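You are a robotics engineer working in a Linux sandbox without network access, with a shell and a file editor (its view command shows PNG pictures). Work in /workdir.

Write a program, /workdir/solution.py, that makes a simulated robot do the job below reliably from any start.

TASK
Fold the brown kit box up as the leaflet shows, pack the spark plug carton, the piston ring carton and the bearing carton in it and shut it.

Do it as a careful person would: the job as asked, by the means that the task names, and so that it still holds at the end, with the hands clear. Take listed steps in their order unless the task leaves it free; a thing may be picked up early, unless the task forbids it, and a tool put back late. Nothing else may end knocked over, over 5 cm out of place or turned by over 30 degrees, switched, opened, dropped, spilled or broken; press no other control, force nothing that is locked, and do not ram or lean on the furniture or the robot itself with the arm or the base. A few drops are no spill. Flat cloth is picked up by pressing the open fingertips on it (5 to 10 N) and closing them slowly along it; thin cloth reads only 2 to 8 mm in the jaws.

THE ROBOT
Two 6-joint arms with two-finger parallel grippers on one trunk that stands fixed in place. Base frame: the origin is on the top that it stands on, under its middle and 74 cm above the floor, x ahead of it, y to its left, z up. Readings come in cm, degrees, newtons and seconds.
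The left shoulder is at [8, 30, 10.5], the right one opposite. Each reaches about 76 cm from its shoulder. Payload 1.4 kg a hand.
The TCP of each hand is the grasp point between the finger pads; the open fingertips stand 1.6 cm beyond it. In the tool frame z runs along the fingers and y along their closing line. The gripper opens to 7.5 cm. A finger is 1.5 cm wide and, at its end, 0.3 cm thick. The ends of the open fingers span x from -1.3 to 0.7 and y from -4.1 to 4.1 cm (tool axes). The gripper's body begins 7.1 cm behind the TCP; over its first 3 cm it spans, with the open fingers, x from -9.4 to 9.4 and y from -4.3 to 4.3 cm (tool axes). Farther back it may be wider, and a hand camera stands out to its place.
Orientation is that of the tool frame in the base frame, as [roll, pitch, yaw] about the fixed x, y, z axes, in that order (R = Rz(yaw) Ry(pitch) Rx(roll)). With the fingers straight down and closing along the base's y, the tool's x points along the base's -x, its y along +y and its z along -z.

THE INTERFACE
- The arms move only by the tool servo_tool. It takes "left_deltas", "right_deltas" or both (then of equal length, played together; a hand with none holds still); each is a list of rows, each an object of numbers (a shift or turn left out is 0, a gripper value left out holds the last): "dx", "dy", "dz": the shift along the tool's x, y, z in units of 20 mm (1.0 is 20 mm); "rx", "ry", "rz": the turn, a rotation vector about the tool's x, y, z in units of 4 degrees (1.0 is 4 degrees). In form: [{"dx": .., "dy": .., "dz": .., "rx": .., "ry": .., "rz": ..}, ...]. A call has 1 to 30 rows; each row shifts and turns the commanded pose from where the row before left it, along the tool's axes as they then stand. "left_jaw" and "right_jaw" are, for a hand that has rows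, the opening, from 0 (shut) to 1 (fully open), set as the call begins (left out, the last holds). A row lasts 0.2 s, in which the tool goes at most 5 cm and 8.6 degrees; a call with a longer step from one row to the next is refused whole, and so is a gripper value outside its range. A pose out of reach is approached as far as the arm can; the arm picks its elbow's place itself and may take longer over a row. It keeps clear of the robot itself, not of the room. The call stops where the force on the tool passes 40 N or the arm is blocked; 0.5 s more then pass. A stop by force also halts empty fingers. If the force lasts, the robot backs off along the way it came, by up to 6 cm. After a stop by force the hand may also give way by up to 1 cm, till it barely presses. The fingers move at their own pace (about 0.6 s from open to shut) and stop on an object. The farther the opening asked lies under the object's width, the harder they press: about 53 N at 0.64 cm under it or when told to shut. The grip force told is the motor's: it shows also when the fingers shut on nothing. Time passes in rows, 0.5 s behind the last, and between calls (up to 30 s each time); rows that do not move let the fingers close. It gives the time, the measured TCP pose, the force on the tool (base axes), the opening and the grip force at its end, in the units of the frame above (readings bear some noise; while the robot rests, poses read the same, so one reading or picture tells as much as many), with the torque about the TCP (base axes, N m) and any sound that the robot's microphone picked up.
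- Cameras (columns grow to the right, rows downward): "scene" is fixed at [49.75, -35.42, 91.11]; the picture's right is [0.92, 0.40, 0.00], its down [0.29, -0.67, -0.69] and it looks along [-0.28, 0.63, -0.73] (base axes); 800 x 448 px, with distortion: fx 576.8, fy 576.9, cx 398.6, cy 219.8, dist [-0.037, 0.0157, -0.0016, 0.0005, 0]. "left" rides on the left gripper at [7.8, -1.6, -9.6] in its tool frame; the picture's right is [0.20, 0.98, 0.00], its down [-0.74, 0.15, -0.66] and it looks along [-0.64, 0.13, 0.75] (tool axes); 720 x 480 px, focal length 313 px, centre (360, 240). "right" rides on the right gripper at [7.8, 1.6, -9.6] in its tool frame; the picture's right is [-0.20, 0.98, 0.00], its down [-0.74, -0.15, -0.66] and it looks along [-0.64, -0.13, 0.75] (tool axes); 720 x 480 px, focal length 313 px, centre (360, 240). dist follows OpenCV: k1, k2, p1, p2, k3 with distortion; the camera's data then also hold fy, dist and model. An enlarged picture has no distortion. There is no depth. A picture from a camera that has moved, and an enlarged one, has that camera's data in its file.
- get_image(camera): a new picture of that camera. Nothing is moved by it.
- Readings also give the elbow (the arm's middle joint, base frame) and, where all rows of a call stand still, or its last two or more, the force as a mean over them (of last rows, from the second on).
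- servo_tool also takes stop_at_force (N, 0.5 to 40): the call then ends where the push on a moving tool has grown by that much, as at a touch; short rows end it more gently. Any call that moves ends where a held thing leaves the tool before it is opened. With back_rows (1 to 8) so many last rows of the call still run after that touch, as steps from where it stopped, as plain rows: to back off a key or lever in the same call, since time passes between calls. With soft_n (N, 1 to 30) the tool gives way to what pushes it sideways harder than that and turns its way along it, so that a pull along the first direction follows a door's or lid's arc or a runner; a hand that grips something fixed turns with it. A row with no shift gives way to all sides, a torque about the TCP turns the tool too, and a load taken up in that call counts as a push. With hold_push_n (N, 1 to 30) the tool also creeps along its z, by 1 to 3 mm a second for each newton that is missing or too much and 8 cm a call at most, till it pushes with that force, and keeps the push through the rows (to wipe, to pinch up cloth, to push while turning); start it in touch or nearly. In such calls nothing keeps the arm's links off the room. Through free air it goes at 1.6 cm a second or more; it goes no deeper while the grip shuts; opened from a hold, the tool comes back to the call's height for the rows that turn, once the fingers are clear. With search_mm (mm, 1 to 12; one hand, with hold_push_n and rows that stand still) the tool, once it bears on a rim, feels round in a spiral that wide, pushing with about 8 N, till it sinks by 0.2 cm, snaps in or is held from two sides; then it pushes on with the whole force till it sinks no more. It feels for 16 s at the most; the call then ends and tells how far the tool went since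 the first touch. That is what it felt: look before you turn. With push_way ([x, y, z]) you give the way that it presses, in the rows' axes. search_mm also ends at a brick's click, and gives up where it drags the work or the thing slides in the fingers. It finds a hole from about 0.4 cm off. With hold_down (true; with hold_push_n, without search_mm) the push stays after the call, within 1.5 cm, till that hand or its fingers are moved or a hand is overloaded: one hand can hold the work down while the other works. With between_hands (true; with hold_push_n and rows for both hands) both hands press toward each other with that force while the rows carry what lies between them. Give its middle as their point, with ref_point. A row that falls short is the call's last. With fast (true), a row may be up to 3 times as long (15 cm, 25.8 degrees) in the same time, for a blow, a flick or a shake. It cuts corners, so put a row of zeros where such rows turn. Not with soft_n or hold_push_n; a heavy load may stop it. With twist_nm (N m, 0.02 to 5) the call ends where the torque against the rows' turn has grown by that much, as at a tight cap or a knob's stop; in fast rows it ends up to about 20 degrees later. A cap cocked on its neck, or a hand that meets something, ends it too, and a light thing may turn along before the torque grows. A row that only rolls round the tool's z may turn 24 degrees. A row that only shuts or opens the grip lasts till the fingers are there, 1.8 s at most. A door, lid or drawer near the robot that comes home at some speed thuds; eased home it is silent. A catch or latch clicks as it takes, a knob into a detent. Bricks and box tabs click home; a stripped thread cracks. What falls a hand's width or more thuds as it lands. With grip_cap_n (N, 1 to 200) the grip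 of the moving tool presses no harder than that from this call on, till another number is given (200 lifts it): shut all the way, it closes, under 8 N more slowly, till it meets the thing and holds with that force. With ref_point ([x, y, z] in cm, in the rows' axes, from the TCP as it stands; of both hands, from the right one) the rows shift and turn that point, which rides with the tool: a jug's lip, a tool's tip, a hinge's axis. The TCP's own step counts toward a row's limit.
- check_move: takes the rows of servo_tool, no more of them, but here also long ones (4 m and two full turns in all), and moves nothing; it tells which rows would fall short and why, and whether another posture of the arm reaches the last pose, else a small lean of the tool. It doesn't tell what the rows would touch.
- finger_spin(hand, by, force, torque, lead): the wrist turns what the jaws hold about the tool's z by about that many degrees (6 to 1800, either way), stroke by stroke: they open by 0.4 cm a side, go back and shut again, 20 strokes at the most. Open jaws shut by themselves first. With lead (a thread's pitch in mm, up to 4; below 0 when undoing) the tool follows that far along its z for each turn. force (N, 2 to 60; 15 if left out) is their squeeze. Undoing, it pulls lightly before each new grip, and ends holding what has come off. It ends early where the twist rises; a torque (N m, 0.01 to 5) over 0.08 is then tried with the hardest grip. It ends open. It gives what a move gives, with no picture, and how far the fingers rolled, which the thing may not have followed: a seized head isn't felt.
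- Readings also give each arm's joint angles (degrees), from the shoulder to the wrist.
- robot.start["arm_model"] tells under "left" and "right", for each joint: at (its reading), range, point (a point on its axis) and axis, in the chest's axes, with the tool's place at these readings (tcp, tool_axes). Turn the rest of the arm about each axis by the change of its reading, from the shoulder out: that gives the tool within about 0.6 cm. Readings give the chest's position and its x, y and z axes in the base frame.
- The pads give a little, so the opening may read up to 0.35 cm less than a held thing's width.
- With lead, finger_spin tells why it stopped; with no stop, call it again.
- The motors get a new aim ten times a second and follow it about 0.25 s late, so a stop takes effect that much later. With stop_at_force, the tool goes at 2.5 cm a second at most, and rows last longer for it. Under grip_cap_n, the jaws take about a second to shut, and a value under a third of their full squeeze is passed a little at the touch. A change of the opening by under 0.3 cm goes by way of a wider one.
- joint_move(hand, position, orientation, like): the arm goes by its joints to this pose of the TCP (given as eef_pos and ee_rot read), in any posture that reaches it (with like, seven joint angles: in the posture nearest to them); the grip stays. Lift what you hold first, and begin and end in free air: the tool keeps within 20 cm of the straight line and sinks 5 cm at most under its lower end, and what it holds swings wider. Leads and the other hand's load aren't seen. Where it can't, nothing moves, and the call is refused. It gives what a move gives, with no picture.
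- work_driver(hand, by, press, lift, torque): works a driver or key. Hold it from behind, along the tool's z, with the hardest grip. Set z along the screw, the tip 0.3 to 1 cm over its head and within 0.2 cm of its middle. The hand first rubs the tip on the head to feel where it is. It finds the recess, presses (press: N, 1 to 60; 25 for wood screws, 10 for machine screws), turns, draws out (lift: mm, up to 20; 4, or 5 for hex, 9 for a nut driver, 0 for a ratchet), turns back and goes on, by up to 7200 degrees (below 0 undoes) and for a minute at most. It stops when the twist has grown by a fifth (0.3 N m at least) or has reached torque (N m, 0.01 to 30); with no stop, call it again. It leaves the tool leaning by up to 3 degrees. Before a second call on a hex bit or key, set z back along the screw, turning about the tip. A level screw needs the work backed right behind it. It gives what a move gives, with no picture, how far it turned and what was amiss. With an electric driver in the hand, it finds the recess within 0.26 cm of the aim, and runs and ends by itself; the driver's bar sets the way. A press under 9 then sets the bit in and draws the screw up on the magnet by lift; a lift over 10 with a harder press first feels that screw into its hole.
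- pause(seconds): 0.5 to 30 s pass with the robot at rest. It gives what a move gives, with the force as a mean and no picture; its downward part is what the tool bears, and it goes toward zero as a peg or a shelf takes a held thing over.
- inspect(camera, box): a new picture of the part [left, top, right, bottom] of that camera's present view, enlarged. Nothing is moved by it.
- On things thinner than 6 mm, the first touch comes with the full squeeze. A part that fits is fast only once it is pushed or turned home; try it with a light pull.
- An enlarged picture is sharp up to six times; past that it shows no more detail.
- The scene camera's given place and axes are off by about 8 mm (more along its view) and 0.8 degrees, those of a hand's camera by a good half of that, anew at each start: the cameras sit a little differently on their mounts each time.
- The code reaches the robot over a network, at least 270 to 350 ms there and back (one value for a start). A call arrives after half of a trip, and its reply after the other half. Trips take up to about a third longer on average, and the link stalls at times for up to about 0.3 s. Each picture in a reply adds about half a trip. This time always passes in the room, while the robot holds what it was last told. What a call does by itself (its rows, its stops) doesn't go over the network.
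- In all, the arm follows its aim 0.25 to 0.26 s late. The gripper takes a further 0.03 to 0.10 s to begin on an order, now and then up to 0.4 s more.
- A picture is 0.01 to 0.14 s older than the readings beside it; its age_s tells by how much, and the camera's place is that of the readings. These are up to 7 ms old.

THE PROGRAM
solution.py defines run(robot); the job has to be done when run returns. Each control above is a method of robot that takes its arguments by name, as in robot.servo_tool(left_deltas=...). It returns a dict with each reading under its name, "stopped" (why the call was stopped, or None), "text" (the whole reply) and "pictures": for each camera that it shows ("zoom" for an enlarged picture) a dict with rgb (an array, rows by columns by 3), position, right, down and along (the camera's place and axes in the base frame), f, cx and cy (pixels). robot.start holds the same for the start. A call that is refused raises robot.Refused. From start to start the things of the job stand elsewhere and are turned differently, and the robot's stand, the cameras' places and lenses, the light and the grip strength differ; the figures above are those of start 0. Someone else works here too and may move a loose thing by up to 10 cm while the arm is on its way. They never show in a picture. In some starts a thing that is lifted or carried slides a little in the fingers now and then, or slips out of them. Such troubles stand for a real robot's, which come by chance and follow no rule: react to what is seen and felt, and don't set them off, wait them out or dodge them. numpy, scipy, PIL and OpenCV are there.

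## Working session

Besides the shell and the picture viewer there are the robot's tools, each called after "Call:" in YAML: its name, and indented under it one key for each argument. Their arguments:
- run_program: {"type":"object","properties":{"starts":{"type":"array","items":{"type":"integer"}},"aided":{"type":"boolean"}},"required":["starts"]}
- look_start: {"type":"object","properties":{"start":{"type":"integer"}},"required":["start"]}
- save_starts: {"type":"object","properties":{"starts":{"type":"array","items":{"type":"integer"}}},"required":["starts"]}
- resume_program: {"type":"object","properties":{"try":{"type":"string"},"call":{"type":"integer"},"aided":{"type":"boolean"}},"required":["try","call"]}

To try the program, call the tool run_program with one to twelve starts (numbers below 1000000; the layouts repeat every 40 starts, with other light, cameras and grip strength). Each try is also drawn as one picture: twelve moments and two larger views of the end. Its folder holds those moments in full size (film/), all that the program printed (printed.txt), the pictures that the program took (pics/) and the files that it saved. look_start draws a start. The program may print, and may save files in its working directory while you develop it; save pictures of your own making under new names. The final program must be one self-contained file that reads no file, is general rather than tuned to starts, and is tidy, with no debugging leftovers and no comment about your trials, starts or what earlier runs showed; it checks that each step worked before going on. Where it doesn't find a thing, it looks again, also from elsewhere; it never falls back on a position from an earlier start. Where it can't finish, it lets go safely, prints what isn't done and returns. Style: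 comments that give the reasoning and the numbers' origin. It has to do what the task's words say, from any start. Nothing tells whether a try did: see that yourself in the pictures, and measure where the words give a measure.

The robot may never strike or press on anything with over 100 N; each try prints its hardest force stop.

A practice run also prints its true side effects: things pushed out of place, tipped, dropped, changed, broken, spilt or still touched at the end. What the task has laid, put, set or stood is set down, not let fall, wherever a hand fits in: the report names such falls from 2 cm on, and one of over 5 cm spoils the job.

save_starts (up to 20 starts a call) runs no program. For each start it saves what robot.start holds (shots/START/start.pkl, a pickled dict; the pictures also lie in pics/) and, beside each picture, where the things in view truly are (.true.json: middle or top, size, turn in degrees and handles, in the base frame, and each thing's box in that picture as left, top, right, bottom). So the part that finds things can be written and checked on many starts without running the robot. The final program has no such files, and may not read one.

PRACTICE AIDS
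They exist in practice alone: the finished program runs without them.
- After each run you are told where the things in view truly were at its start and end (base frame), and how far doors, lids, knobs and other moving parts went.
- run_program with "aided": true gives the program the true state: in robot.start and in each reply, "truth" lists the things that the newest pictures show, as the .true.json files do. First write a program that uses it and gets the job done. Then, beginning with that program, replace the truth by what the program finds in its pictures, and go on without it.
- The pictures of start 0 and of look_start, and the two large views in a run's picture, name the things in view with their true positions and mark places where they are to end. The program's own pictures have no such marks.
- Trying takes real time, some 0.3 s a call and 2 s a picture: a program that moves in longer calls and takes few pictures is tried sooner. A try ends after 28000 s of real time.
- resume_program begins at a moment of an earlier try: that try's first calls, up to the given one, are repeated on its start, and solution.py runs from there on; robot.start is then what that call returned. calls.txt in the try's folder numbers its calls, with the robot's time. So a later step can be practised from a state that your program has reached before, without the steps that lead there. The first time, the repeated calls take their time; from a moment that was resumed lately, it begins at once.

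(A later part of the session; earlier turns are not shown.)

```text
truly, at the start (base frame, cm): brown kit box middle [26.5, -38.1, 0.2], turned -160.0 degrees; spark plug carton middle [18.8, 11.4, 1.5], turned 53.0 degrees; brown kit box inside top [26.6, -38.3, 0.3], turned -160.0 degrees; piston ring carton middle [25.1, 6.7, 1.3], turned 53.0 degrees; brown kit box left side middle [37.6, -34.0, 0.2], turned to -0.0 degrees (shut 90.0, open 0.0); brown kit box left front ear middle [34.3, -25.1, 0.2], turned to -0.0 degrees (shut 90.0, open 0.0); brown kit box left back ear middle [40.9, -43.0, 0.2], turned to 0.0 degrees (shut 90.0, open 0.0); brown kit box front wall middle [23.2, -29.1, 0.2], turned to -0.0 degrees (shut 90.0, open 0.0); brown kit box wall top middle [22.2, -26.3, 0.2], turned to -0.0 degrees (shut 90.0, open 0.0); brown kit box inner wall middle [21.2, -23.6, 0.2], turned to 0.0 degrees (shut 90.0, open 0.0); brown kit box back wall middle [29.9, -47.1, 0.2], turned to -0.0 degrees (shut 90.0, open 0.0); brown kit box left lid wing middle [43.1, -52.2, 0.2], turned to 0.0 degrees (shut 90.0, open 0.0); spares tray middle [25.4, 6.4, 0.5], turned 53.0 degrees; brown kit box lid middle [33.0, -55.6, 0.2], turned to 0.0 degrees (shut 90.0, open 0.0); brown kit box right side middle [15.5, -42.2, 0.2], turned to -0.0 degrees (shut 90.0, open 0.0); brown kit box right front ear middle [12.2, -33.3, 0.2], turned to -0.0 degrees (shut 90.0, open 0.0)
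truly, at the end (base frame, cm): brown kit box inside top [35.0, -21.8, 0.3], turned -149.0 degrees; brown kit box back wall middle [38.5, -27.6, 2.8], turned to 87.8 degrees (shut 90.0, open 0.0); brown kit box right lid wing middle [27.7, -26.6, 3.2], turned to 91.5 degrees (shut 90.0, open 0.0); brown kit box lid middle [35.2, -22.2, 5.2], turned to 94.8 degrees (shut 90.0, open 0.0); brown kit box right side middle [27.1, -26.4, 2.8], turned to 91.3 degrees (shut 90.0, open 0.0); brown kit box front wall middle [31.3, -15.7, 2.8], turned to 89.5 degrees (shut 90.0, open 0.0); brown kit box left lid wing middle [42.5, -17.6, 3.2], turned to 92.7 degrees (shut 90.0, open 0.0); brown kit box left side middle [42.6, -16.9, 2.8], turned to 91.4 degrees (shut 90.0, open 0.0); spares tray middle [25.5, 6.2, 0.5], turned 54.0 degrees
truly, parts that move: brown kit box left side turns from 90 (shut) to 0 (open) degrees: -0 at the start, -0 to 150.5 on the way, 91.4 at the end; brown kit box left front ear turns from 90 (shut) to 0 (open) degrees: -0 at the start, -36.6 to 162.2 on the way, 89.6 at the end; brown kit box left back ear turns from 90 (shut) to 0 (open) degrees: 0 at the start, -37 to 164.3 on the way, 90 at the end; brown kit box front wall turns from 90 (shut) to 0 (open) degrees: -0 at the start, -1 to 90.7 on the way, 89.5 at the end; brown kit box wall top turns from 90 (shut) to 0 (open) degrees: -0 at the start, -0 to 97 on the way, 90.8 at the end; brown kit box inner wall turns from 90 (shut) to 0 (open) degrees: 0 at the start, 0 to 110.5 on the way, 88.4 at the end; brown kit box back wall turns from 90 (shut) to 0 (open) degrees: -0 at the start, -1 to 90.5 on the way, 87.8 at the end; brown kit box left lid wing turns from 90 (shut) to 0 (open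) degrees: 0 at the start, 0 to 158.1 on the way, 92.7 at the end

start 14: the program ran to its end; ended at 1647 s after 583 calls; force stops 0; side effects: kit tray was pushed out of place; picture: runs/056_start14/film.png
truly, at the start (base frame, cm): brown kit box middle [18.1, 47.0, 0.2], turned -12.0 degrees; brown kit box inside top [18.1, 47.1, 0.3], turned -12.0 degrees; piston ring carton middle [21.3, 6.6, 1.3], turned -3.0 degrees; bearing carton middle [20.8, -1.8, 1.4], turned -3.0 degrees; brown kit box right front ear middle [27.6, 35.2, 0.2], turned to -0.0 degrees (shut 90.0, open 0.0); brown kit box right side middle [29.6, 44.5, 0.2], turned to -0.0 degrees (shut 90.0, open 0.0); box folding leaflet middle [58.6, 44.4, 13.3], turned -89.0 degrees; brown kit box wall top middle [15.4, 34.7, 0.2], turned to -0.0 degrees (shut 90.0, open 0.0); brown kit box front wall middle [16.1, 37.6, 0.2], turned to -0.0 degrees (shut 90.0, open 0.0); brown kit box inner wall middle [14.8, 31.8, 0.2], turned to 0.0 degrees (shut 90.0, open 0.0); brown kit box right back ear middle [31.6, 53.8, 0.2], turned to 0.0 degrees (shut 90.0, open 0.0); spares tray middle [21.2, 6.2, 0.5], turned -3.0 degrees; blue work shorts middle [56.6, -0.1, 3.4], its own corners (two of the hem, then the upper outer ends) [[61.2, -1.1, 0.1], [60.3, 11.8, 0.1], [49.9, 11.7, 0.5], [47.3, -3.1, 0.2]], the middle of its top edge [54.6, 7.5, 0.1], 18% lying open; brown kit box back wall middle [20.0, 56.3, 0.2], turned to -0.0 degrees (shut 90.0, open 0.0); brown kit box right lid wing middle [32.4, 63.3, 0.2], turned to 0.0 degrees (shut 90.0, open 0.0); brown kit box left front ear middle [4.5, 40.1, 0.2], turned to -0.0 degrees (shut 90.0, open 0.0)
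truly, at the end (base frame, cm): brown kit box middle [26.5, -8.2, 0.2], turned -20.0 degrees; spark plug carton middle [37.5, -30.8, 1.5], turned -90.0 degrees; piston ring carton middle [29.7, -30.8, 1.3], turned -90.0 degrees; bearing carton middle [21.3, -30.9, 1.4], turned -90.0 degrees; spares tray middle [29.3, -30.9, 0.5], turned -90.0 degrees; brown kit box lid flap middle [35.7, 17.3, 1.0], turned to 21.3 degrees (shut 90.0, open 0.0); brown kit box wall top middle [24.3, -14.4, 5.5], turned to 82.3 degrees (shut 90.0, open 0.0); brown kit box front wall middle [24.2, -14.7, 2.8], turned to 89.5 degrees (shut 90.0, open 0.0); brown kit box inner wall middle [24.4, -14.0, 2.9], turned to 96.8 degrees (shut 90.0, open 0.0); brown kit box right side middle [35.1, -11.3, 2.8], turned to 89.6 degrees (shut 90.0, open 0.0); box folding leaflet middle [58.6, 44.4, 13.3], turned -89.0 degrees; brown kit box left lid wing middle [23.9, 12.9, 1.9], turned to 62.5 degrees (shut 90.0, open 0.0); brown kit box lid middle [32.8, 9.3, 0.2], turned to -0.0 degrees (shut 90.0, open 0.0); brown kit box right lid wing middle [41.0, 6.7, 2.1], turned to 93.1 degrees (shut 90.0, open 0.0); brown kit box right back ear middle [34.5, -4.5, 2.8], turned to 97.1 degrees (shut 90.0, open 0.0); brown kit box left side middle [18.0, -5.1, 2.8], turned to 91.5 degrees (shut 90.0, open 0.0)
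truly, parts that move: brown kit box right front ear turns from 90 (shut) to 0 (open) degrees: -0 at the start, -45.7 to 165.7 on the way, 89.6 at the end; brown kit box right side turns from 90 (shut) to 0 (open) degrees: -0 at the start, -0 to 152.8 on the way, 89.6 at the end; brown kit box wall top turns from 90 (shut) to 0 (open) degrees: -0 at the start, -0.7 to 98.9 on the way, 82.3 at the end; brown kit box front wall turns from 90 (shut) to 0 (open) degrees: -0 at the start, -0.2 to 90.7 on the way, 89.5 at the end; brown kit box inner wall turns from 90 (shut) to 0 (open) degrees: 0 at the start, 0 to 112.9 on the way, 96.8 at the end; brown kit box right back ear turns from 90 (shut) to 0 (open) degrees: 0 at the start, -46 to 169.2 on the way, 97.1 at the end; brown kit box back wall turns from 90 (shut) to 0 (open) degrees: -0 at the start, -1.2 to 1.8 on the way, 0 at the end; brown kit box right lid wing turns from 90 (shut) to 0 (open) degrees: 0 at the start, 0 to 158.5 on the way, 93.1 at the end

start 28: the program ran to its end; ended at 1993 s after 789 calls; force stops 1, the hardest at 40 N; side effects: none; picture: runs/056_start28/film.png
truly, at the start (base frame, cm): brown kit box middle [21.7, -38.6, 0.2], turned -175.0 degrees; spark plug carton middle [21.4, -0.6, 1.5], turned -159.0 degrees; brown kit box inside top [21.7, -38.8, 0.3], turned -175.0 degrees; bearing carton middle [15.5, 14.5, 1.4], turned -159.0 degrees; brown kit box left front ear middle [32.6, -28.1, 0.2], turned to -0.0 degrees (shut 90.0, open 0.0); brown kit box left side middle [33.4, -37.6, 0.2], turned to -0.0 degrees (shut 90.0, open 0.0); brown kit box left back ear middle [34.3, -47.1, 0.2], turned to 0.0 degrees (shut 90.0, open 0.0); brown kit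 box front wall middle [20.8, -29.1, 0.2], turned to -0.0 degrees (shut 90.0, open 0.0); brown kit box wall top middle [20.6, -26.1, 0.2], turned to -0.0 degrees (shut 90.0, open 0.0); brown kit box inner wall middle [20.3, -23.2, 0.2], turned to 0.0 degrees (shut 90.0, open 0.0); brown kit box back wall middle [22.5, -48.2, 0.2], turned to -0.0 degrees (shut 90.0, open 0.0); brown kit box left lid wing middle [34.0, -56.6, 0.2], turned to 0.0 degrees (shut 90.0, open 0.0); brown kit box right front ear middle [9.1, -30.2, 0.2], turned to -0.0 degrees (shut 90.0, open 0.0); spares tray middle [18.4, 7.0, 0.5], turned -159.0 degrees; brown kit box right side middle [9.9, -39.7, 0.2], turned to -0.0 degrees (shut 90.0, open 0.0); brown kit box lid middle [23.3, -57.2, 0.2], turned to 0.0 degrees (shut 90.0, open 0.0)
truly, at the end (base frame, cm): brown kit box middle [33.5, -16.8, 0.2], turned -158.0 degrees; brown kit box back wall middle [36.1, -23.3, 2.8], turned to 87.8 degrees (shut 90.0, open 0.0); brown kit box right lid wing middle [25.6, -20.4, 3.2], turned to 91.6 degrees (shut 90.0, open 0.0); brown kit box lid middle [33.7, -17.4, 5.2], turned to 94.6 degrees (shut 90.0, open 0.0); brown kit box right side middle [25.1, -20.2, 2.8], turned to 91.3 degrees (shut 90.0, open 0.0); brown kit box wall top middle [31.0, -10.6, 5.5], turned to 90.7 degrees (shut 90.0, open 0.0); brown kit box left side middle [41.9, -13.4, 2.8], turned to 91.4 degrees (shut 90.0, open 0.0); brown kit box inner wall middle [31.2, -11.0, 2.8], turned to 88.5 degrees (shut 90.0, open 0.0); brown kit box front wall middle [30.9, -10.3, 2.8], turned to 89.5 degrees (shut 90.0, open 0.0); spares tray middle [18.6, 7.5, 0.5], turned -158.0 degrees
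truly, parts that move: brown kit box left front ear turns from 90 (shut) to 0 (open) degrees: -0 at the start, -42.1 to 157.5 on the way, 89.6 at the end; brown kit box left side turns from 90 (shut) to 0 (open) degrees: -0 at the start, -0 to 151.9 on the way, 91.4 at the end; brown kit box left back ear turns from 90 (shut) to 0 (open) degrees: 0 at the start, -42.5 to 166.5 on the way, 90.8 at the end; brown kit box front wall turns from 90 (shut) to 0 (open) degrees: -0 at the start, -0.2 to 90.5 on the way, 89.5 at the end; brown kit box wall top turns from 90 (shut) to 0 (open) degrees: -0 at the start, -0 to 101.8 on the way, 90.7 at the end; brown kit box inner wall turns from 90 (shut) to 0 (open) degrees: 0 at the start, 0 to 109.7 on the way, 88.5 at the end; brown kit box back wall turns from 90 (shut) to 0 (open) degrees: -0 at the start, -1.2 to 90.5 on the way, 87.8 at the end; brown kit box left lid wing turns from 90 (shut) to 0 (open) degrees: 0 at the start, 0 to 158.3 on the way, 92.6 at the end

start 31: the program ran to its end; ended at 1915 s after 752 calls; force stops 1, the hardest at 40 N; side effects: none; picture: runs/056_start31/film.png
truly, at the start (base frame, cm): brown kit box middle [22.4, -48.8, 0.2], turned 144.0 degrees; brown kit box inside top [22.3, -48.9, 0.3], turned 144.0 degrees; piston ring carton middle [18.3, -2.4, 1.3], turned 16.0 degrees; bearing carton middle [20.6, -10.5, 1.4], turned 16.0 degrees; brown kit box inner wall middle [31.5, -36.2, 0.2], turned to 0.0 degrees (shut 90.0, open 0.0); brown kit box wall top middle [29.8, -38.6, 0.2], turned to -0.0 degrees (shut 90.0, open 0.0); brown kit box front wall middle [28.1, -41.0, 0.2], turned to -0.0 degrees (shut 90.0, open 0.0); brown kit box left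 front ear middle [37.6, -48.0, 0.2], turned to -0.0 degrees (shut 90.0, open 0.0); brown kit box right front ear middle [18.5, -34.2, 0.2], turned to -0.0 degrees (shut 90.0, open 0.0); brown kit box left side middle [32.0, -55.7, 0.2], turned to -0.0 degrees (shut 90.0, open 0.0); brown kit box right side middle [12.9, -41.9, 0.2], turned to -0.0 degrees (shut 90.0, open 0.0); spares tray middle [18.4, -2.8, 0.5], turned 16.0 degrees; brown kit box back wall middle [16.8, -56.6, 0.2], turned to -0.0 degrees (shut 90.0, open 0.0); brown kit box left back ear middle [26.4, -63.4, 0.2], turned to 0.0 degrees (shut 90.0, open 0.0); brown kit box right back ear middle [7.3, -49.6, 0.2], turned to 0.0 degrees (shut 90.0, open 0.0)
truly, at the end (base frame, cm): brown kit box inside top [34.9, -25.1, 0.3], turned -150.0 degrees; brown kit box lid middle [35.2, -25.5, 5.2], turned to 94.2 degrees (shut 90.0, open 0.0); brown kit box back wall middle [38.3, -31.0, 2.8], turned to 87.8 degrees (shut 90.0, open 0.0); brown kit box right lid wing middle [27.5, -29.6, 3.2], turned to 91.6 degrees (shut 90.0, open 0.0); brown kit box right side middle [26.9, -29.5, 2.8], turned to 91.3 degrees (shut 90.0, open 0.0); brown kit box wall top middle [31.5, -19.2, 5.4], turned to 93.9 degrees (shut 90.0, open 0.0); brown kit box lid flap middle [31.9, -19.9, 2.8], turned to 85.6 degrees (shut 90.0, open 0.0); brown kit box inner wall middle [31.7, -19.5, 2.8], turned to 85.3 degrees (shut 90.0, open 0.0); brown kit box front wall middle [31.4, -18.9, 2.8], turned to 89.5 degrees (shut 90.0, open 0.0); brown kit box left lid wing middle [42.5, -21.1, 3.2], turned to 92.9 degrees (shut 90.0, open 0.0); brown kit box left side middle [42.7, -20.4, 2.8], turned to 91.4 degrees (shut 90.0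, open 0.0); spares tray middle [18.6, -2.9, 0.5], turned 17.0 degrees
truly, parts that move: brown kit box inner wall turns from 90 (shut) to 0 (open) degrees: 0 at the start, 0 to 109.6 on the way, 85.3 at the end; brown kit box wall top turns from 90 (shut) to 0 (open) degrees: -0 at the start, -0.9 to 104.3 on the way, 93.9 at the end; brown kit box front wall turns from 90 (shut) to 0 (open) degrees: -0 at the start, -0.2 to 90.6 on the way, 89.5 at the end; brown kit box left front ear turns from 90 (shut) to 0 (open) degrees: -0 at the start, -37.8 to 160.3 on the way, 89.6 at the end; brown kit box right front ear turns from 90 (shut) to 0 (open) degrees: -0 at the start, -50.5 to 159 on the way, 89.6 at the end; brown kit box left side turns from 90 (shut) to 0 (open) degrees: -0 at the start, -0 to 150.8 on the way, 91.4 at the end; brown kit box right side turns from 90 (shut) to 0 (open) degrees: -0 at the start, -0 to 154.2 on the way, 91.3 at the end; brown kit box back wall turns from 90 (shut) to 0 (open) degrees: -0 at the start, -0.9 to 90.5 on the way, 87.8 at the end

start 32: the program ran to its end; ended at 1332 s after 478 calls; force stops 0; side effects: kit tray was pushed out of place; picture: runs/056_start32/film.png
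truly, at the start (base frame, cm): brown kit box middle [30.3, -31.1, 0.2], turned -165.0 degrees; spark plug carton middle [14.8, -0.2, 1.5], turned 120.0 degrees; brown kit box inside top [30.4, -31.2, 0.3], turned -165.0 degrees; piston ring carton middle [21.5, 3.7, 1.3], turned 120.0 degrees; bearing carton middle [28.8, 7.9, 1.4], turned 120.0 degrees; brown kit box left side middle [41.8, -28.1, 0.2], turned to -0.0 degrees (shut 90.0, open 0.0); brown kit box left back ear middle [44.1, -37.3, 0.2], turned to 0.0 degrees (shut 90.0, open 0.0); brown kit box left front ear middle [39.4, -18.9, 0.2], turned to -0.0 degrees (shut 90.0, open 0.0); brown kit box back wall middle [32.7, -40.3, 0.2], turned to -0.0 degrees (shut 90.0, open 0.0); brown kit box front wall middle [27.9, -21.8, 0.2], turned to -0.0 degrees (shut 90.0, open 0.0); brown kit box wall top middle [27.2, -18.9, 0.2], turned to -0.0 degrees (shut 90.0, open 0.0); brown kit box left lid wing middle [45.4, -46.7, 0.2], turned to 0.0 degrees (shut 90.0, open 0.0); brown kit box inner wall middle [26.5, -16.1, 0.2], turned to 0.0 degrees (shut 90.0, open 0.0); brown kit box lid middle [35.0, -49.1, 0.2], turned to 0.0 degrees (shut 90.0, open 0.0); brown kit box right side middle [18.9, -34.0, 0.2], turned to -0.0 degrees (shut 90.0, open 0.0); brown kit box right back ear middle [21.3, -43.2, 0.2], turned to 0.0 degrees (shut 90.0, open 0.0)
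truly, at the end (base frame, cm): brown kit box middle [30.1, -0.3, 0.2], turned 171.0 degrees; spark plug carton middle [21.2, 30.5, 1.5], turned 91.0 degrees; brown kit box inside top [30.1, -0.4, 0.3], turned 171.0 degrees; piston ring carton middle [29.0, 30.7, 1.3], turned 91.0 degrees; bearing carton middle [37.4, 30.9, 1.4], turned 91.0 degrees; spares tray middle [29.4, 30.6, 0.5], turned 91.0 degrees; brown kit box lid flap middle [25.8, -27.1, 0.2], turned to 0.2 degrees (shut 90.0, open 0.0); brown kit box left lid wing middle [37.6, -20.7, 0.2], turned to 0.4 degrees (shut 90.0, open 0.0); brown kit box lid middle [27.1, -18.6, 0.2], turned to -0.0 degrees (shut 90.0, open 0.0); brown kit box right lid wing middle [16.5, -17.2, 0.2], turned to 0.3 degrees (shut 90.0, open 0.0); brown kit box wall top middle [31.2, 6.3, 5.6], turned to 71.2 degrees (shut 90.0, open 0.0); brown kit box front wall middle [31.2, 6.6, 2.8], turned to 89.4 degrees (shut 90.0, open 0.0); brown kit box back wall middle [28.6, -9.7, 0.2], turned to -0.0 degrees (shut 90.0, open 0.0); brown kit box left back ear middle [35.3, -7.4, 2.8], turned to 95.7 degrees (shut 90.0, open 0.0); brown kit box inner wall middle [31.1, 5.7, 3.1], turned to 103.1 degrees (shut 90.0, open 0.0); brown kit box right back ear middle [22.9, -5.6, 2.8], turned to 92.2 degrees (shut 90.0, open 0.0)
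truly, parts that move: brown kit box left side turns from 90 (shut) to 0 (open) degrees: -0 at the start, -0 to 153.2 on the way, 90.1 at the end; brown kit box left back ear turns from 90 (shut) to 0 (open) degrees: 0 at the start, -47.2 to 166.4 on the way, 95.7 at the end; brown kit box left front ear turns from 90 (shut) to 0 (open) degrees: -0 at the start, -46.8 to 166 on the way, 89.6 at the end; brown kit box back wall turns from 90 (shut) to 0 (open) degrees: -0 at the start, -1 to 1.4 on the way, -0 at the end; brown kit box front wall turns from 90 (shut) to 0 (open) degrees: -0 at the start, -0.2 to 90.7 on the way, 89.4 at the end; brown kit box wall top turns from 90 (shut) to 0 (open) degrees: -0 at the start, -1.1 to 96.7 on the way, 71.2 at the end; brown kit box left lid wing turns from 90 (shut) to 0 (open) degrees: 0 at the start, 0 to 0.5 on the way, 0.4 at the end; brown kit box inner wall turns from 90 (shut) to 0 (open) degrees: 0 at the start, -0.1 to 107 on the way, 103.1 at the end

start 35: the program ran to its end; ended at 1512 s after 547 calls; force stops 0; side effects: kit tray was pushed out of place; picture: runs/056_start35/film.png
truly, at the start (base frame, cm): brown kit box middle [16.2, 47.4, 0.2], turned 176.0 degrees; spark plug carton middle [24.4, 12.8, 1.5], turned 20.0 degrees; brown kit box inside top [16.1, 47.2, 0.3], turned 176.0 degrees; piston ring carton middle [27.2, 5.5, 1.3], turned 20.0 degrees; bearing carton middle [30.1, -2.4, 1.4], turned 20.0 degrees; brown kit box left lid wing middle [25.4, 27.7, 0.2], turned to 0.0 degrees (shut 90.0, open 0.0); brown kit box left back ear middle [27.2, 37.0, 0.2], turned to 0.0 degrees (shut 90.0, open 0.0); brown kit box left side middle [27.9, 46.4, 0.2],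 turned to -0.0 degrees (shut 90.0, open 0.0); box folding leaflet middle [59.0, 46.6, 13.3], turned -96.0 degrees; brown kit box lid middle [14.7, 28.8, 0.2], turned to 0.0 degrees (shut 90.0, open 0.0); brown kit box back wall middle [15.4, 37.8, 0.2], turned to -0.0 degrees (shut 90.0, open 0.0); brown kit box lid flap middle [14.1, 20.2, 0.2], turned to 0.0 degrees (shut 90.0, open 0.0); spares tray middle [27.3, 5.1, 0.5], turned 20.0 degrees; brown kit box left front ear middle [28.7, 55.9, 0.2], turned to -0.0 degrees (shut 90.0, open 0.0); blue work shorts middle [56.6, -0.1, 3.4], its own corners (two of the hem, then the upper outer ends) [[61.2, -1.1, 0.1], [60.3, 11.8, 0.1], [49.9, 11.7, 0.5], [47.3, -3.1, 0.2]], the middle of its top edge [54.6, 7.5, 0.1], 18% lying open; brown kit box right lid wing middle [4.1, 29.3, 0.2], turned to 0.0 degrees (shut 90.0, open 0.0)
truly, at the end (base frame, cm): brown kit box middle [30.4, -1.9, 0.2], turned 6.0 degrees; spark plug carton middle [20.5, -29.7, 1.5], turned 88.0 degrees; brown kit box inside top [30.4, -1.7, 0.3], turned 6.0 degrees; piston ring carton middle [28.3, -30.0, 1.3], turned 88.0 degrees; bearing carton middle [36.7, -30.3, 1.4], turned 88.0 degrees; spares tray middle [28.7, -30.0, 0.5], turned 88.0 degrees; brown kit box lid flap middle [27.8, 25.2, 0.2], turned to 0.2 degrees (shut 90.0, open 0.0); brown kit box right lid wing middle [39.2, 18.0, 0.2], turned to 0.6 degrees (shut 90.0, open 0.0); brown kit box lid middle [28.6, 16.7, 0.2], turned to -0.0 degrees (shut 90.0, open 0.0); brown kit box wall top middle [31.0, -8.4, 5.6], turned to 69.9 degrees (shut 90.0, open 0.0); box folding leaflet middle [59.0, 46.6, 13.3], turned -96.0 degrees; brown kit box left lid wing middle [17.9, 16.0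, 0.2], turned to 0.5 degrees (shut 90.0, open 0.0); brown kit box front wall middle [31.1, -8.8, 2.8], turned to 89.7 degrees (shut 90.0, open 0.0); brown kit box inner wall middle [31.0, -8.0, 3.1], turned to 107.1 degrees (shut 90.0, open 0.0); brown kit box right front ear middle [37.2, -7.8, 2.8], turned to 89.6 degrees (shut 90.0, open 0.0); brown kit box left front ear middle [24.8, -9.0, 2.8], turned to 89.6 degrees (shut 90.0, open 0.0)
truly, parts that move: brown kit box left lid wing turns from 90 (shut) to 0 (open) degrees: 0 at the start, 0 to 0.7 on the way, 0.5 at the end; brown kit box left back ear turns from 90 (shut) to 0 (open) degrees: 0 at the start, -38.6 to 158.5 on the way, 91 at the end; brown kit box left side turns from 90 (shut) to 0 (open) degrees: -0 at the start, -0.1 to 151 on the way, 89.9 at the end; brown kit box lid turns from 90 (shut) to 0 (open) degrees: 0 at the start, -0.2 to 0.2 on the way, -0 at the end; brown kit box back wall turns from 90 (shut) to 0 (open) degrees: -0 at the start, -0.9 to 1.3 on the way, -0 at the end; brown kit box lid flap turns from 90 (shut) to 0 (open) degrees: 0 at the start, 0 to 0.3 on the way, 0.2 at the end; brown kit box left front ear turns from 90 (shut) to 0 (open) degrees: -0 at the start, -38.2 to 158.8 on the way, 89.6 at the end; brown kit box right lid wing turns from 90 (shut) to 0 (open) degrees: 0 at the start, 0 to 0.7 on the way, 0.6 at the end

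start 19: the program ran to its end; ended at 1777 s after 677 calls; force stops 0; side effects: none; picture: runs/056_start19/film.png
truly, at the start (base frame, cm): brown kit box middle [25.7, -0.6, 0.2], turned -164.0 degrees; spark plug carton middle [25.4, 29.3, 1.5], turned -170.0 degrees; piston ring carton middle [24.1, 37.0, 1.3], turned -170.0 degrees; bearing carton middle [22.6, 45.3, 1.4], turned -170.0 degrees; brown kit box lid flap middle [33.3, -26.8, 0.2], turned to 0.0 degrees (shut 90.0, open 0.0); brown kit box left lid wing middle [41.2, -15.8, 0.2], turned to 0.0 degrees (shut 90.0, open 0.0); brown kit box lid middle [30.9, -18.5, 0.2], turned to 0.0 degrees (shut 90.0, open 0.0); spares tray middle [24.0, 37.4, 0.5], turned -170.0 degrees; brown kit box left front ear middle [34.3, 11.8, 0.2], turned to -0.0 degrees (shut 90.0, open 0.0); brown kit box right lid wing middle [20.7, -21.8, 0.2], turned to 0.0 degrees (shut 90.0, open 0.0); brown kit box back wall middle [28.4, -9.8, 0.2], turned to -0.0 degrees (shut 90.0, open 0.0); brown kit box left back ear middle [39.7, -6.5, 0.2], turned to 0.0 degrees (shut 90.0, open 0.0); brown kit box inner wall middle [21.3, 14.3, 0.2], turned to 0.0 degrees (shut 90.0, open 0.0); brown kit box wall top middle [22.2, 11.4, 0.2], turned to -0.0 degrees (shut 90.0, open 0.0); brown kit box front wall middle [23.0, 8.6, 0.2], turned to -0.0 degrees (shut 90.0, open 0.0); brown kit box left side middle [37.0, 2.7, 0.2], turned to 0.0 degrees (shut 90.0, open 0.0)
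truly, at the end (base frame, cm): brown kit box middle [28.3, 9.0, 0.2], turned -163.0 degrees; spark plug carton middle [29.4, 5.5, 1.4], turned -163.0 degrees; spares tray middle [24.0, 37.4, 0.5], turned -170.0 degrees; brown kit box wall top middle [26.4, 15.3, 5.5], turned to 88.9 degrees (shut 90.0, open 0.0); brown kit box front wall middle [26.3, 15.6, 2.8], turned to 89.5 degrees (shut 90.0, open 0.0); brown kit box inner wall middle [26.5, 14.9, 2.9], turned to 90.3 degrees (shut 90.0, open 0.0); brown kit box lid flap middle [26.7, 14.5, 2.7], turned to 85.1 degrees (shut 90.0, open 0.0); brown kit box left side middle [37.1, 11.6, 2.8], turned to 90.4 degrees (shut 90.0, open 0.0); brown kit box left lid wing middle [36.7, 11.0, 3.2], turned to 93.2 degrees (shut 90.0, open 0.0); brown kit box lid middle [28.5, 8.3, 5.2], turned to 94.6 degrees (shut 90.0, open 0.0); brown kit box left back ear middle [36.1, 4.5, 2.8], turned to 90.5 degrees (shut 90.0, open 0.0); brown kit box right lid wing middle [20.2, 6.0, 3.2], turned to 91.8 degrees (shut 90.0, open 0.0); brown kit box right side middle [19.6, 6.4, 2.8], turned to 91.3 degrees (shut 90.0, open 0.0); brown kit box back wall middle [30.3, 2.2, 2.8], turned to 87.8 degrees (shut 90.0, open 0.0); brown kit box right back ear middle [24.3, 0.9, 2.7], turned to 90.6 degrees (shut 90.0, open 0.0)
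truly, parts that move: brown kit box lid flap turns from 90 (shut) to 0 (open) degrees: 0 at the start, 0 to 117.7 on the way, 85.1 at the end; brown kit box left lid wing turns from 90 (shut) to 0 (open) degrees: 0 at the start, 0 to 159.1 on the way, 93.2 at the end; brown kit box lid turns from 90 (shut) to 0 (open) degrees: 0 at the start, -1.5 to 94.6 on the way, 94.6 at the end; brown kit box left front ear turns from 90 (shut) to 0 (open) degrees: -0 at the start, -45.3 to 162.5 on the way, 89.6 at the end; brown kit box right lid wing turns from 90 (shut) to 0 (open) degrees: 0 at the start, 0 to 156 on the way, 91.8 at the end; brown kit box back wall turns from 90 (shut) to 0 (open) degrees: -0 at the start, -1 to 90.5 on the way, 87.8 at the end; brown kit box left back ear turns from 90 (shut) to 0 (open) degrees: 0 at the start, -45.7 to 164.2 on the way, 90.5 at the end; brown kit box inner wall turns from 90 (shut) to 0 (open) degrees: 0 at the start, 0 to 105.7 on the way, 90.3 at the end

start 24: the program ran to its end; ended at 1993 s after 770 calls; force stops 3, the hardest at 40 N; side effects: none; picture: runs/056_start24/film.png
truly, at the start (base frame, cm): brown kit box middle [16.4, 4.1, 0.2], turned -114.0 degrees; spark plug carton middle [19.5, -23.1, 1.5], turned 80.0 degrees; brown kit box inside top [16.5, 4.1, 0.3], turned -114.0 degrees; piston ring carton middle [27.2, -24.5, 1.3], turned 80.0 degrees; bearing carton middle [35.5, -25.9, 1.4], turned 80.0 degrees; spares tray middle [27.6, -24.5, 0.5], turned 80.0 degrees; blue work shorts middle [56.6, -30.1, 3.4], its own corners (two of the hem, then the upper outer ends) [[61.2, -31.1, 0.1], [60.3, -18.2, 0.1], [49.9, -18.3, 0.5], [47.3, -33.1, 0.2]], the middle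 of its top edge [54.6, -22.5, 0.1], 18% lying open; brown kit box right lid wing middle [29.4, -13.3, 0.2], turned to 0.0 degrees (shut 90.0, open 0.0); brown kit box left back ear middle [29.8, 11.1, 0.2], turned to 0.0 degrees (shut 90.0, open 0.0); box folding leaflet middle [58.2, 11.7, 13.3], turned -97.0 degrees; brown kit box left lid wing middle [38.0, 6.3, 0.2], turned to 0.0 degrees (shut 90.0, open 0.0); brown kit box lid flap middle [41.3, -6.8, 0.2], turned to 0.0 degrees (shut 90.0, open 0.0); brown kit box left side middle [21.1, 14.9, 0.2], turned to -0.0 degrees (shut 90.0, open 0.0); red work t-shirt middle [56.8, 49.7, 4.4], its own corners (two of the hem, then the upper outer ends) [[66.2, 50.5, 0.4], [55.8, 47.8, 0.2], [64.9, 62.6, 1.2], [63.7, 43.8, 0.1]], the middle of its top edge [45.8, 52.9, 0.4], 12% lying open; brown kit box lid middle [33.4, -3.4, 0.2], turned to -0.0 degrees (shut 90.0, open 0.0); brown kit box right back ear middle [20.3, -10.5, 0.2], turned to 0.0 degrees (shut 90.0, open 0.0)
truly, at the end (base frame, cm): spares tray middle [28.0, -24.3, 0.5], turned 78.0 degrees; blue work shorts middle [56.6, -30.1, 3.4], its own corners (two of the hem, then the upper outer ends) [[61.2, -31.1, 0.1], [60.3, -18.2, 0.1], [49.9, -18.3, 0.5], [47.3, -33.1, 0.2]], the middle of its top edge [54.6, -22.5, 0.1], 18% lying open; brown kit box wall top middle [26.8, -12.4, 5.5], turned to 84.8 degrees (shut 90.0, open 0.0); brown kit box front wall middle [26.8, -12.7, 2.8], turned to 89.5 degrees (shut 90.0, open 0.0); brown kit box inner wall middle [26.9, -12.0, 2.9], turned to 94.4 degrees (shut 90.0, open 0.0); brown kit box lid flap middle [27.0, -11.6, 2.8], turned to 85.6 degrees (shut 90.0, open 0.0); red work t-shirt middle [56.8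, 49.7, 4.4], its own corners (two of the hem, then the upper outer ends) [[66.2, 50.5, 0.4], [55.8, 47.8, 0.2], [64.9, 62.6, 1.2], [63.7, 43.8, 0.1]], the middle of its top edge [45.8, 52.9, 0.4], 12% lying open; brown kit box right side middle [37.3, -8.1, 2.8], turned to 89.9 degrees (shut 90.0, open 0.0); brown kit box right lid wing middle [36.9, -7.6, 3.2], turned to 92.7 degrees (shut 90.0, open 0.0); brown kit box lid middle [28.6, -5.3, 5.2], turned to 94.2 degrees (shut 90.0, open 0.0); box folding leaflet middle [58.6, 11.6, 13.3], turned -97.0 degrees; brown kit box back wall middle [30.0, 0.8, 2.8], turned to 88.0 degrees (shut 90.0, open 0.0); brown kit box left lid wing middle [20.1, -3.5, 3.2], turned to 91.6 degrees (shut 90.0, open 0.0); brown kit box left side middle [19.6, -3.9, 2.8], turned to 91.4 degrees (shut 90.0, open 0.0)
truly, parts that move: brown kit box right lid wing turns from 90 (shut) to 0 (open) degrees: 0 at the start, 0 to 158.2 on the way, 92.7 at the end; brown kit box left back ear turns from 90 (shut) to 0 (open) degrees: 0 at the start, -44.5 to 161.6 on the way, 92.2 at the end; brown kit box left lid wing turns from 90 (shut) to 0 (open) degrees: 0 at the start, 0 to 156.1 on the way, 91.6 at the end; brown kit box lid flap turns from 90 (shut) to 0 (open) degrees: 0 at the start, 0 to 115.7 on the way, 85.6 at the end; brown kit box left side turns from 90 (shut) to 0 (open) degrees: -0 at the start, -0 to 152.4 on the way, 91.4 at the end; brown kit box lid turns from 90 (shut) to 0 (open) degrees: -0 at the start, -1.2 to 94.2 on the way, 94.2 at the end; brown kit box right back ear turns from 90 (shut) to 0 (open) degrees: 0 at the start, -43.3 to 170.3 on the way, 91.7 at the end; brown kit box left front ear turns from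 90 (shut) to 0 (open) degrees: -0 at the start, -44.1 to 161.7 on the way, 89.6 at the end
```

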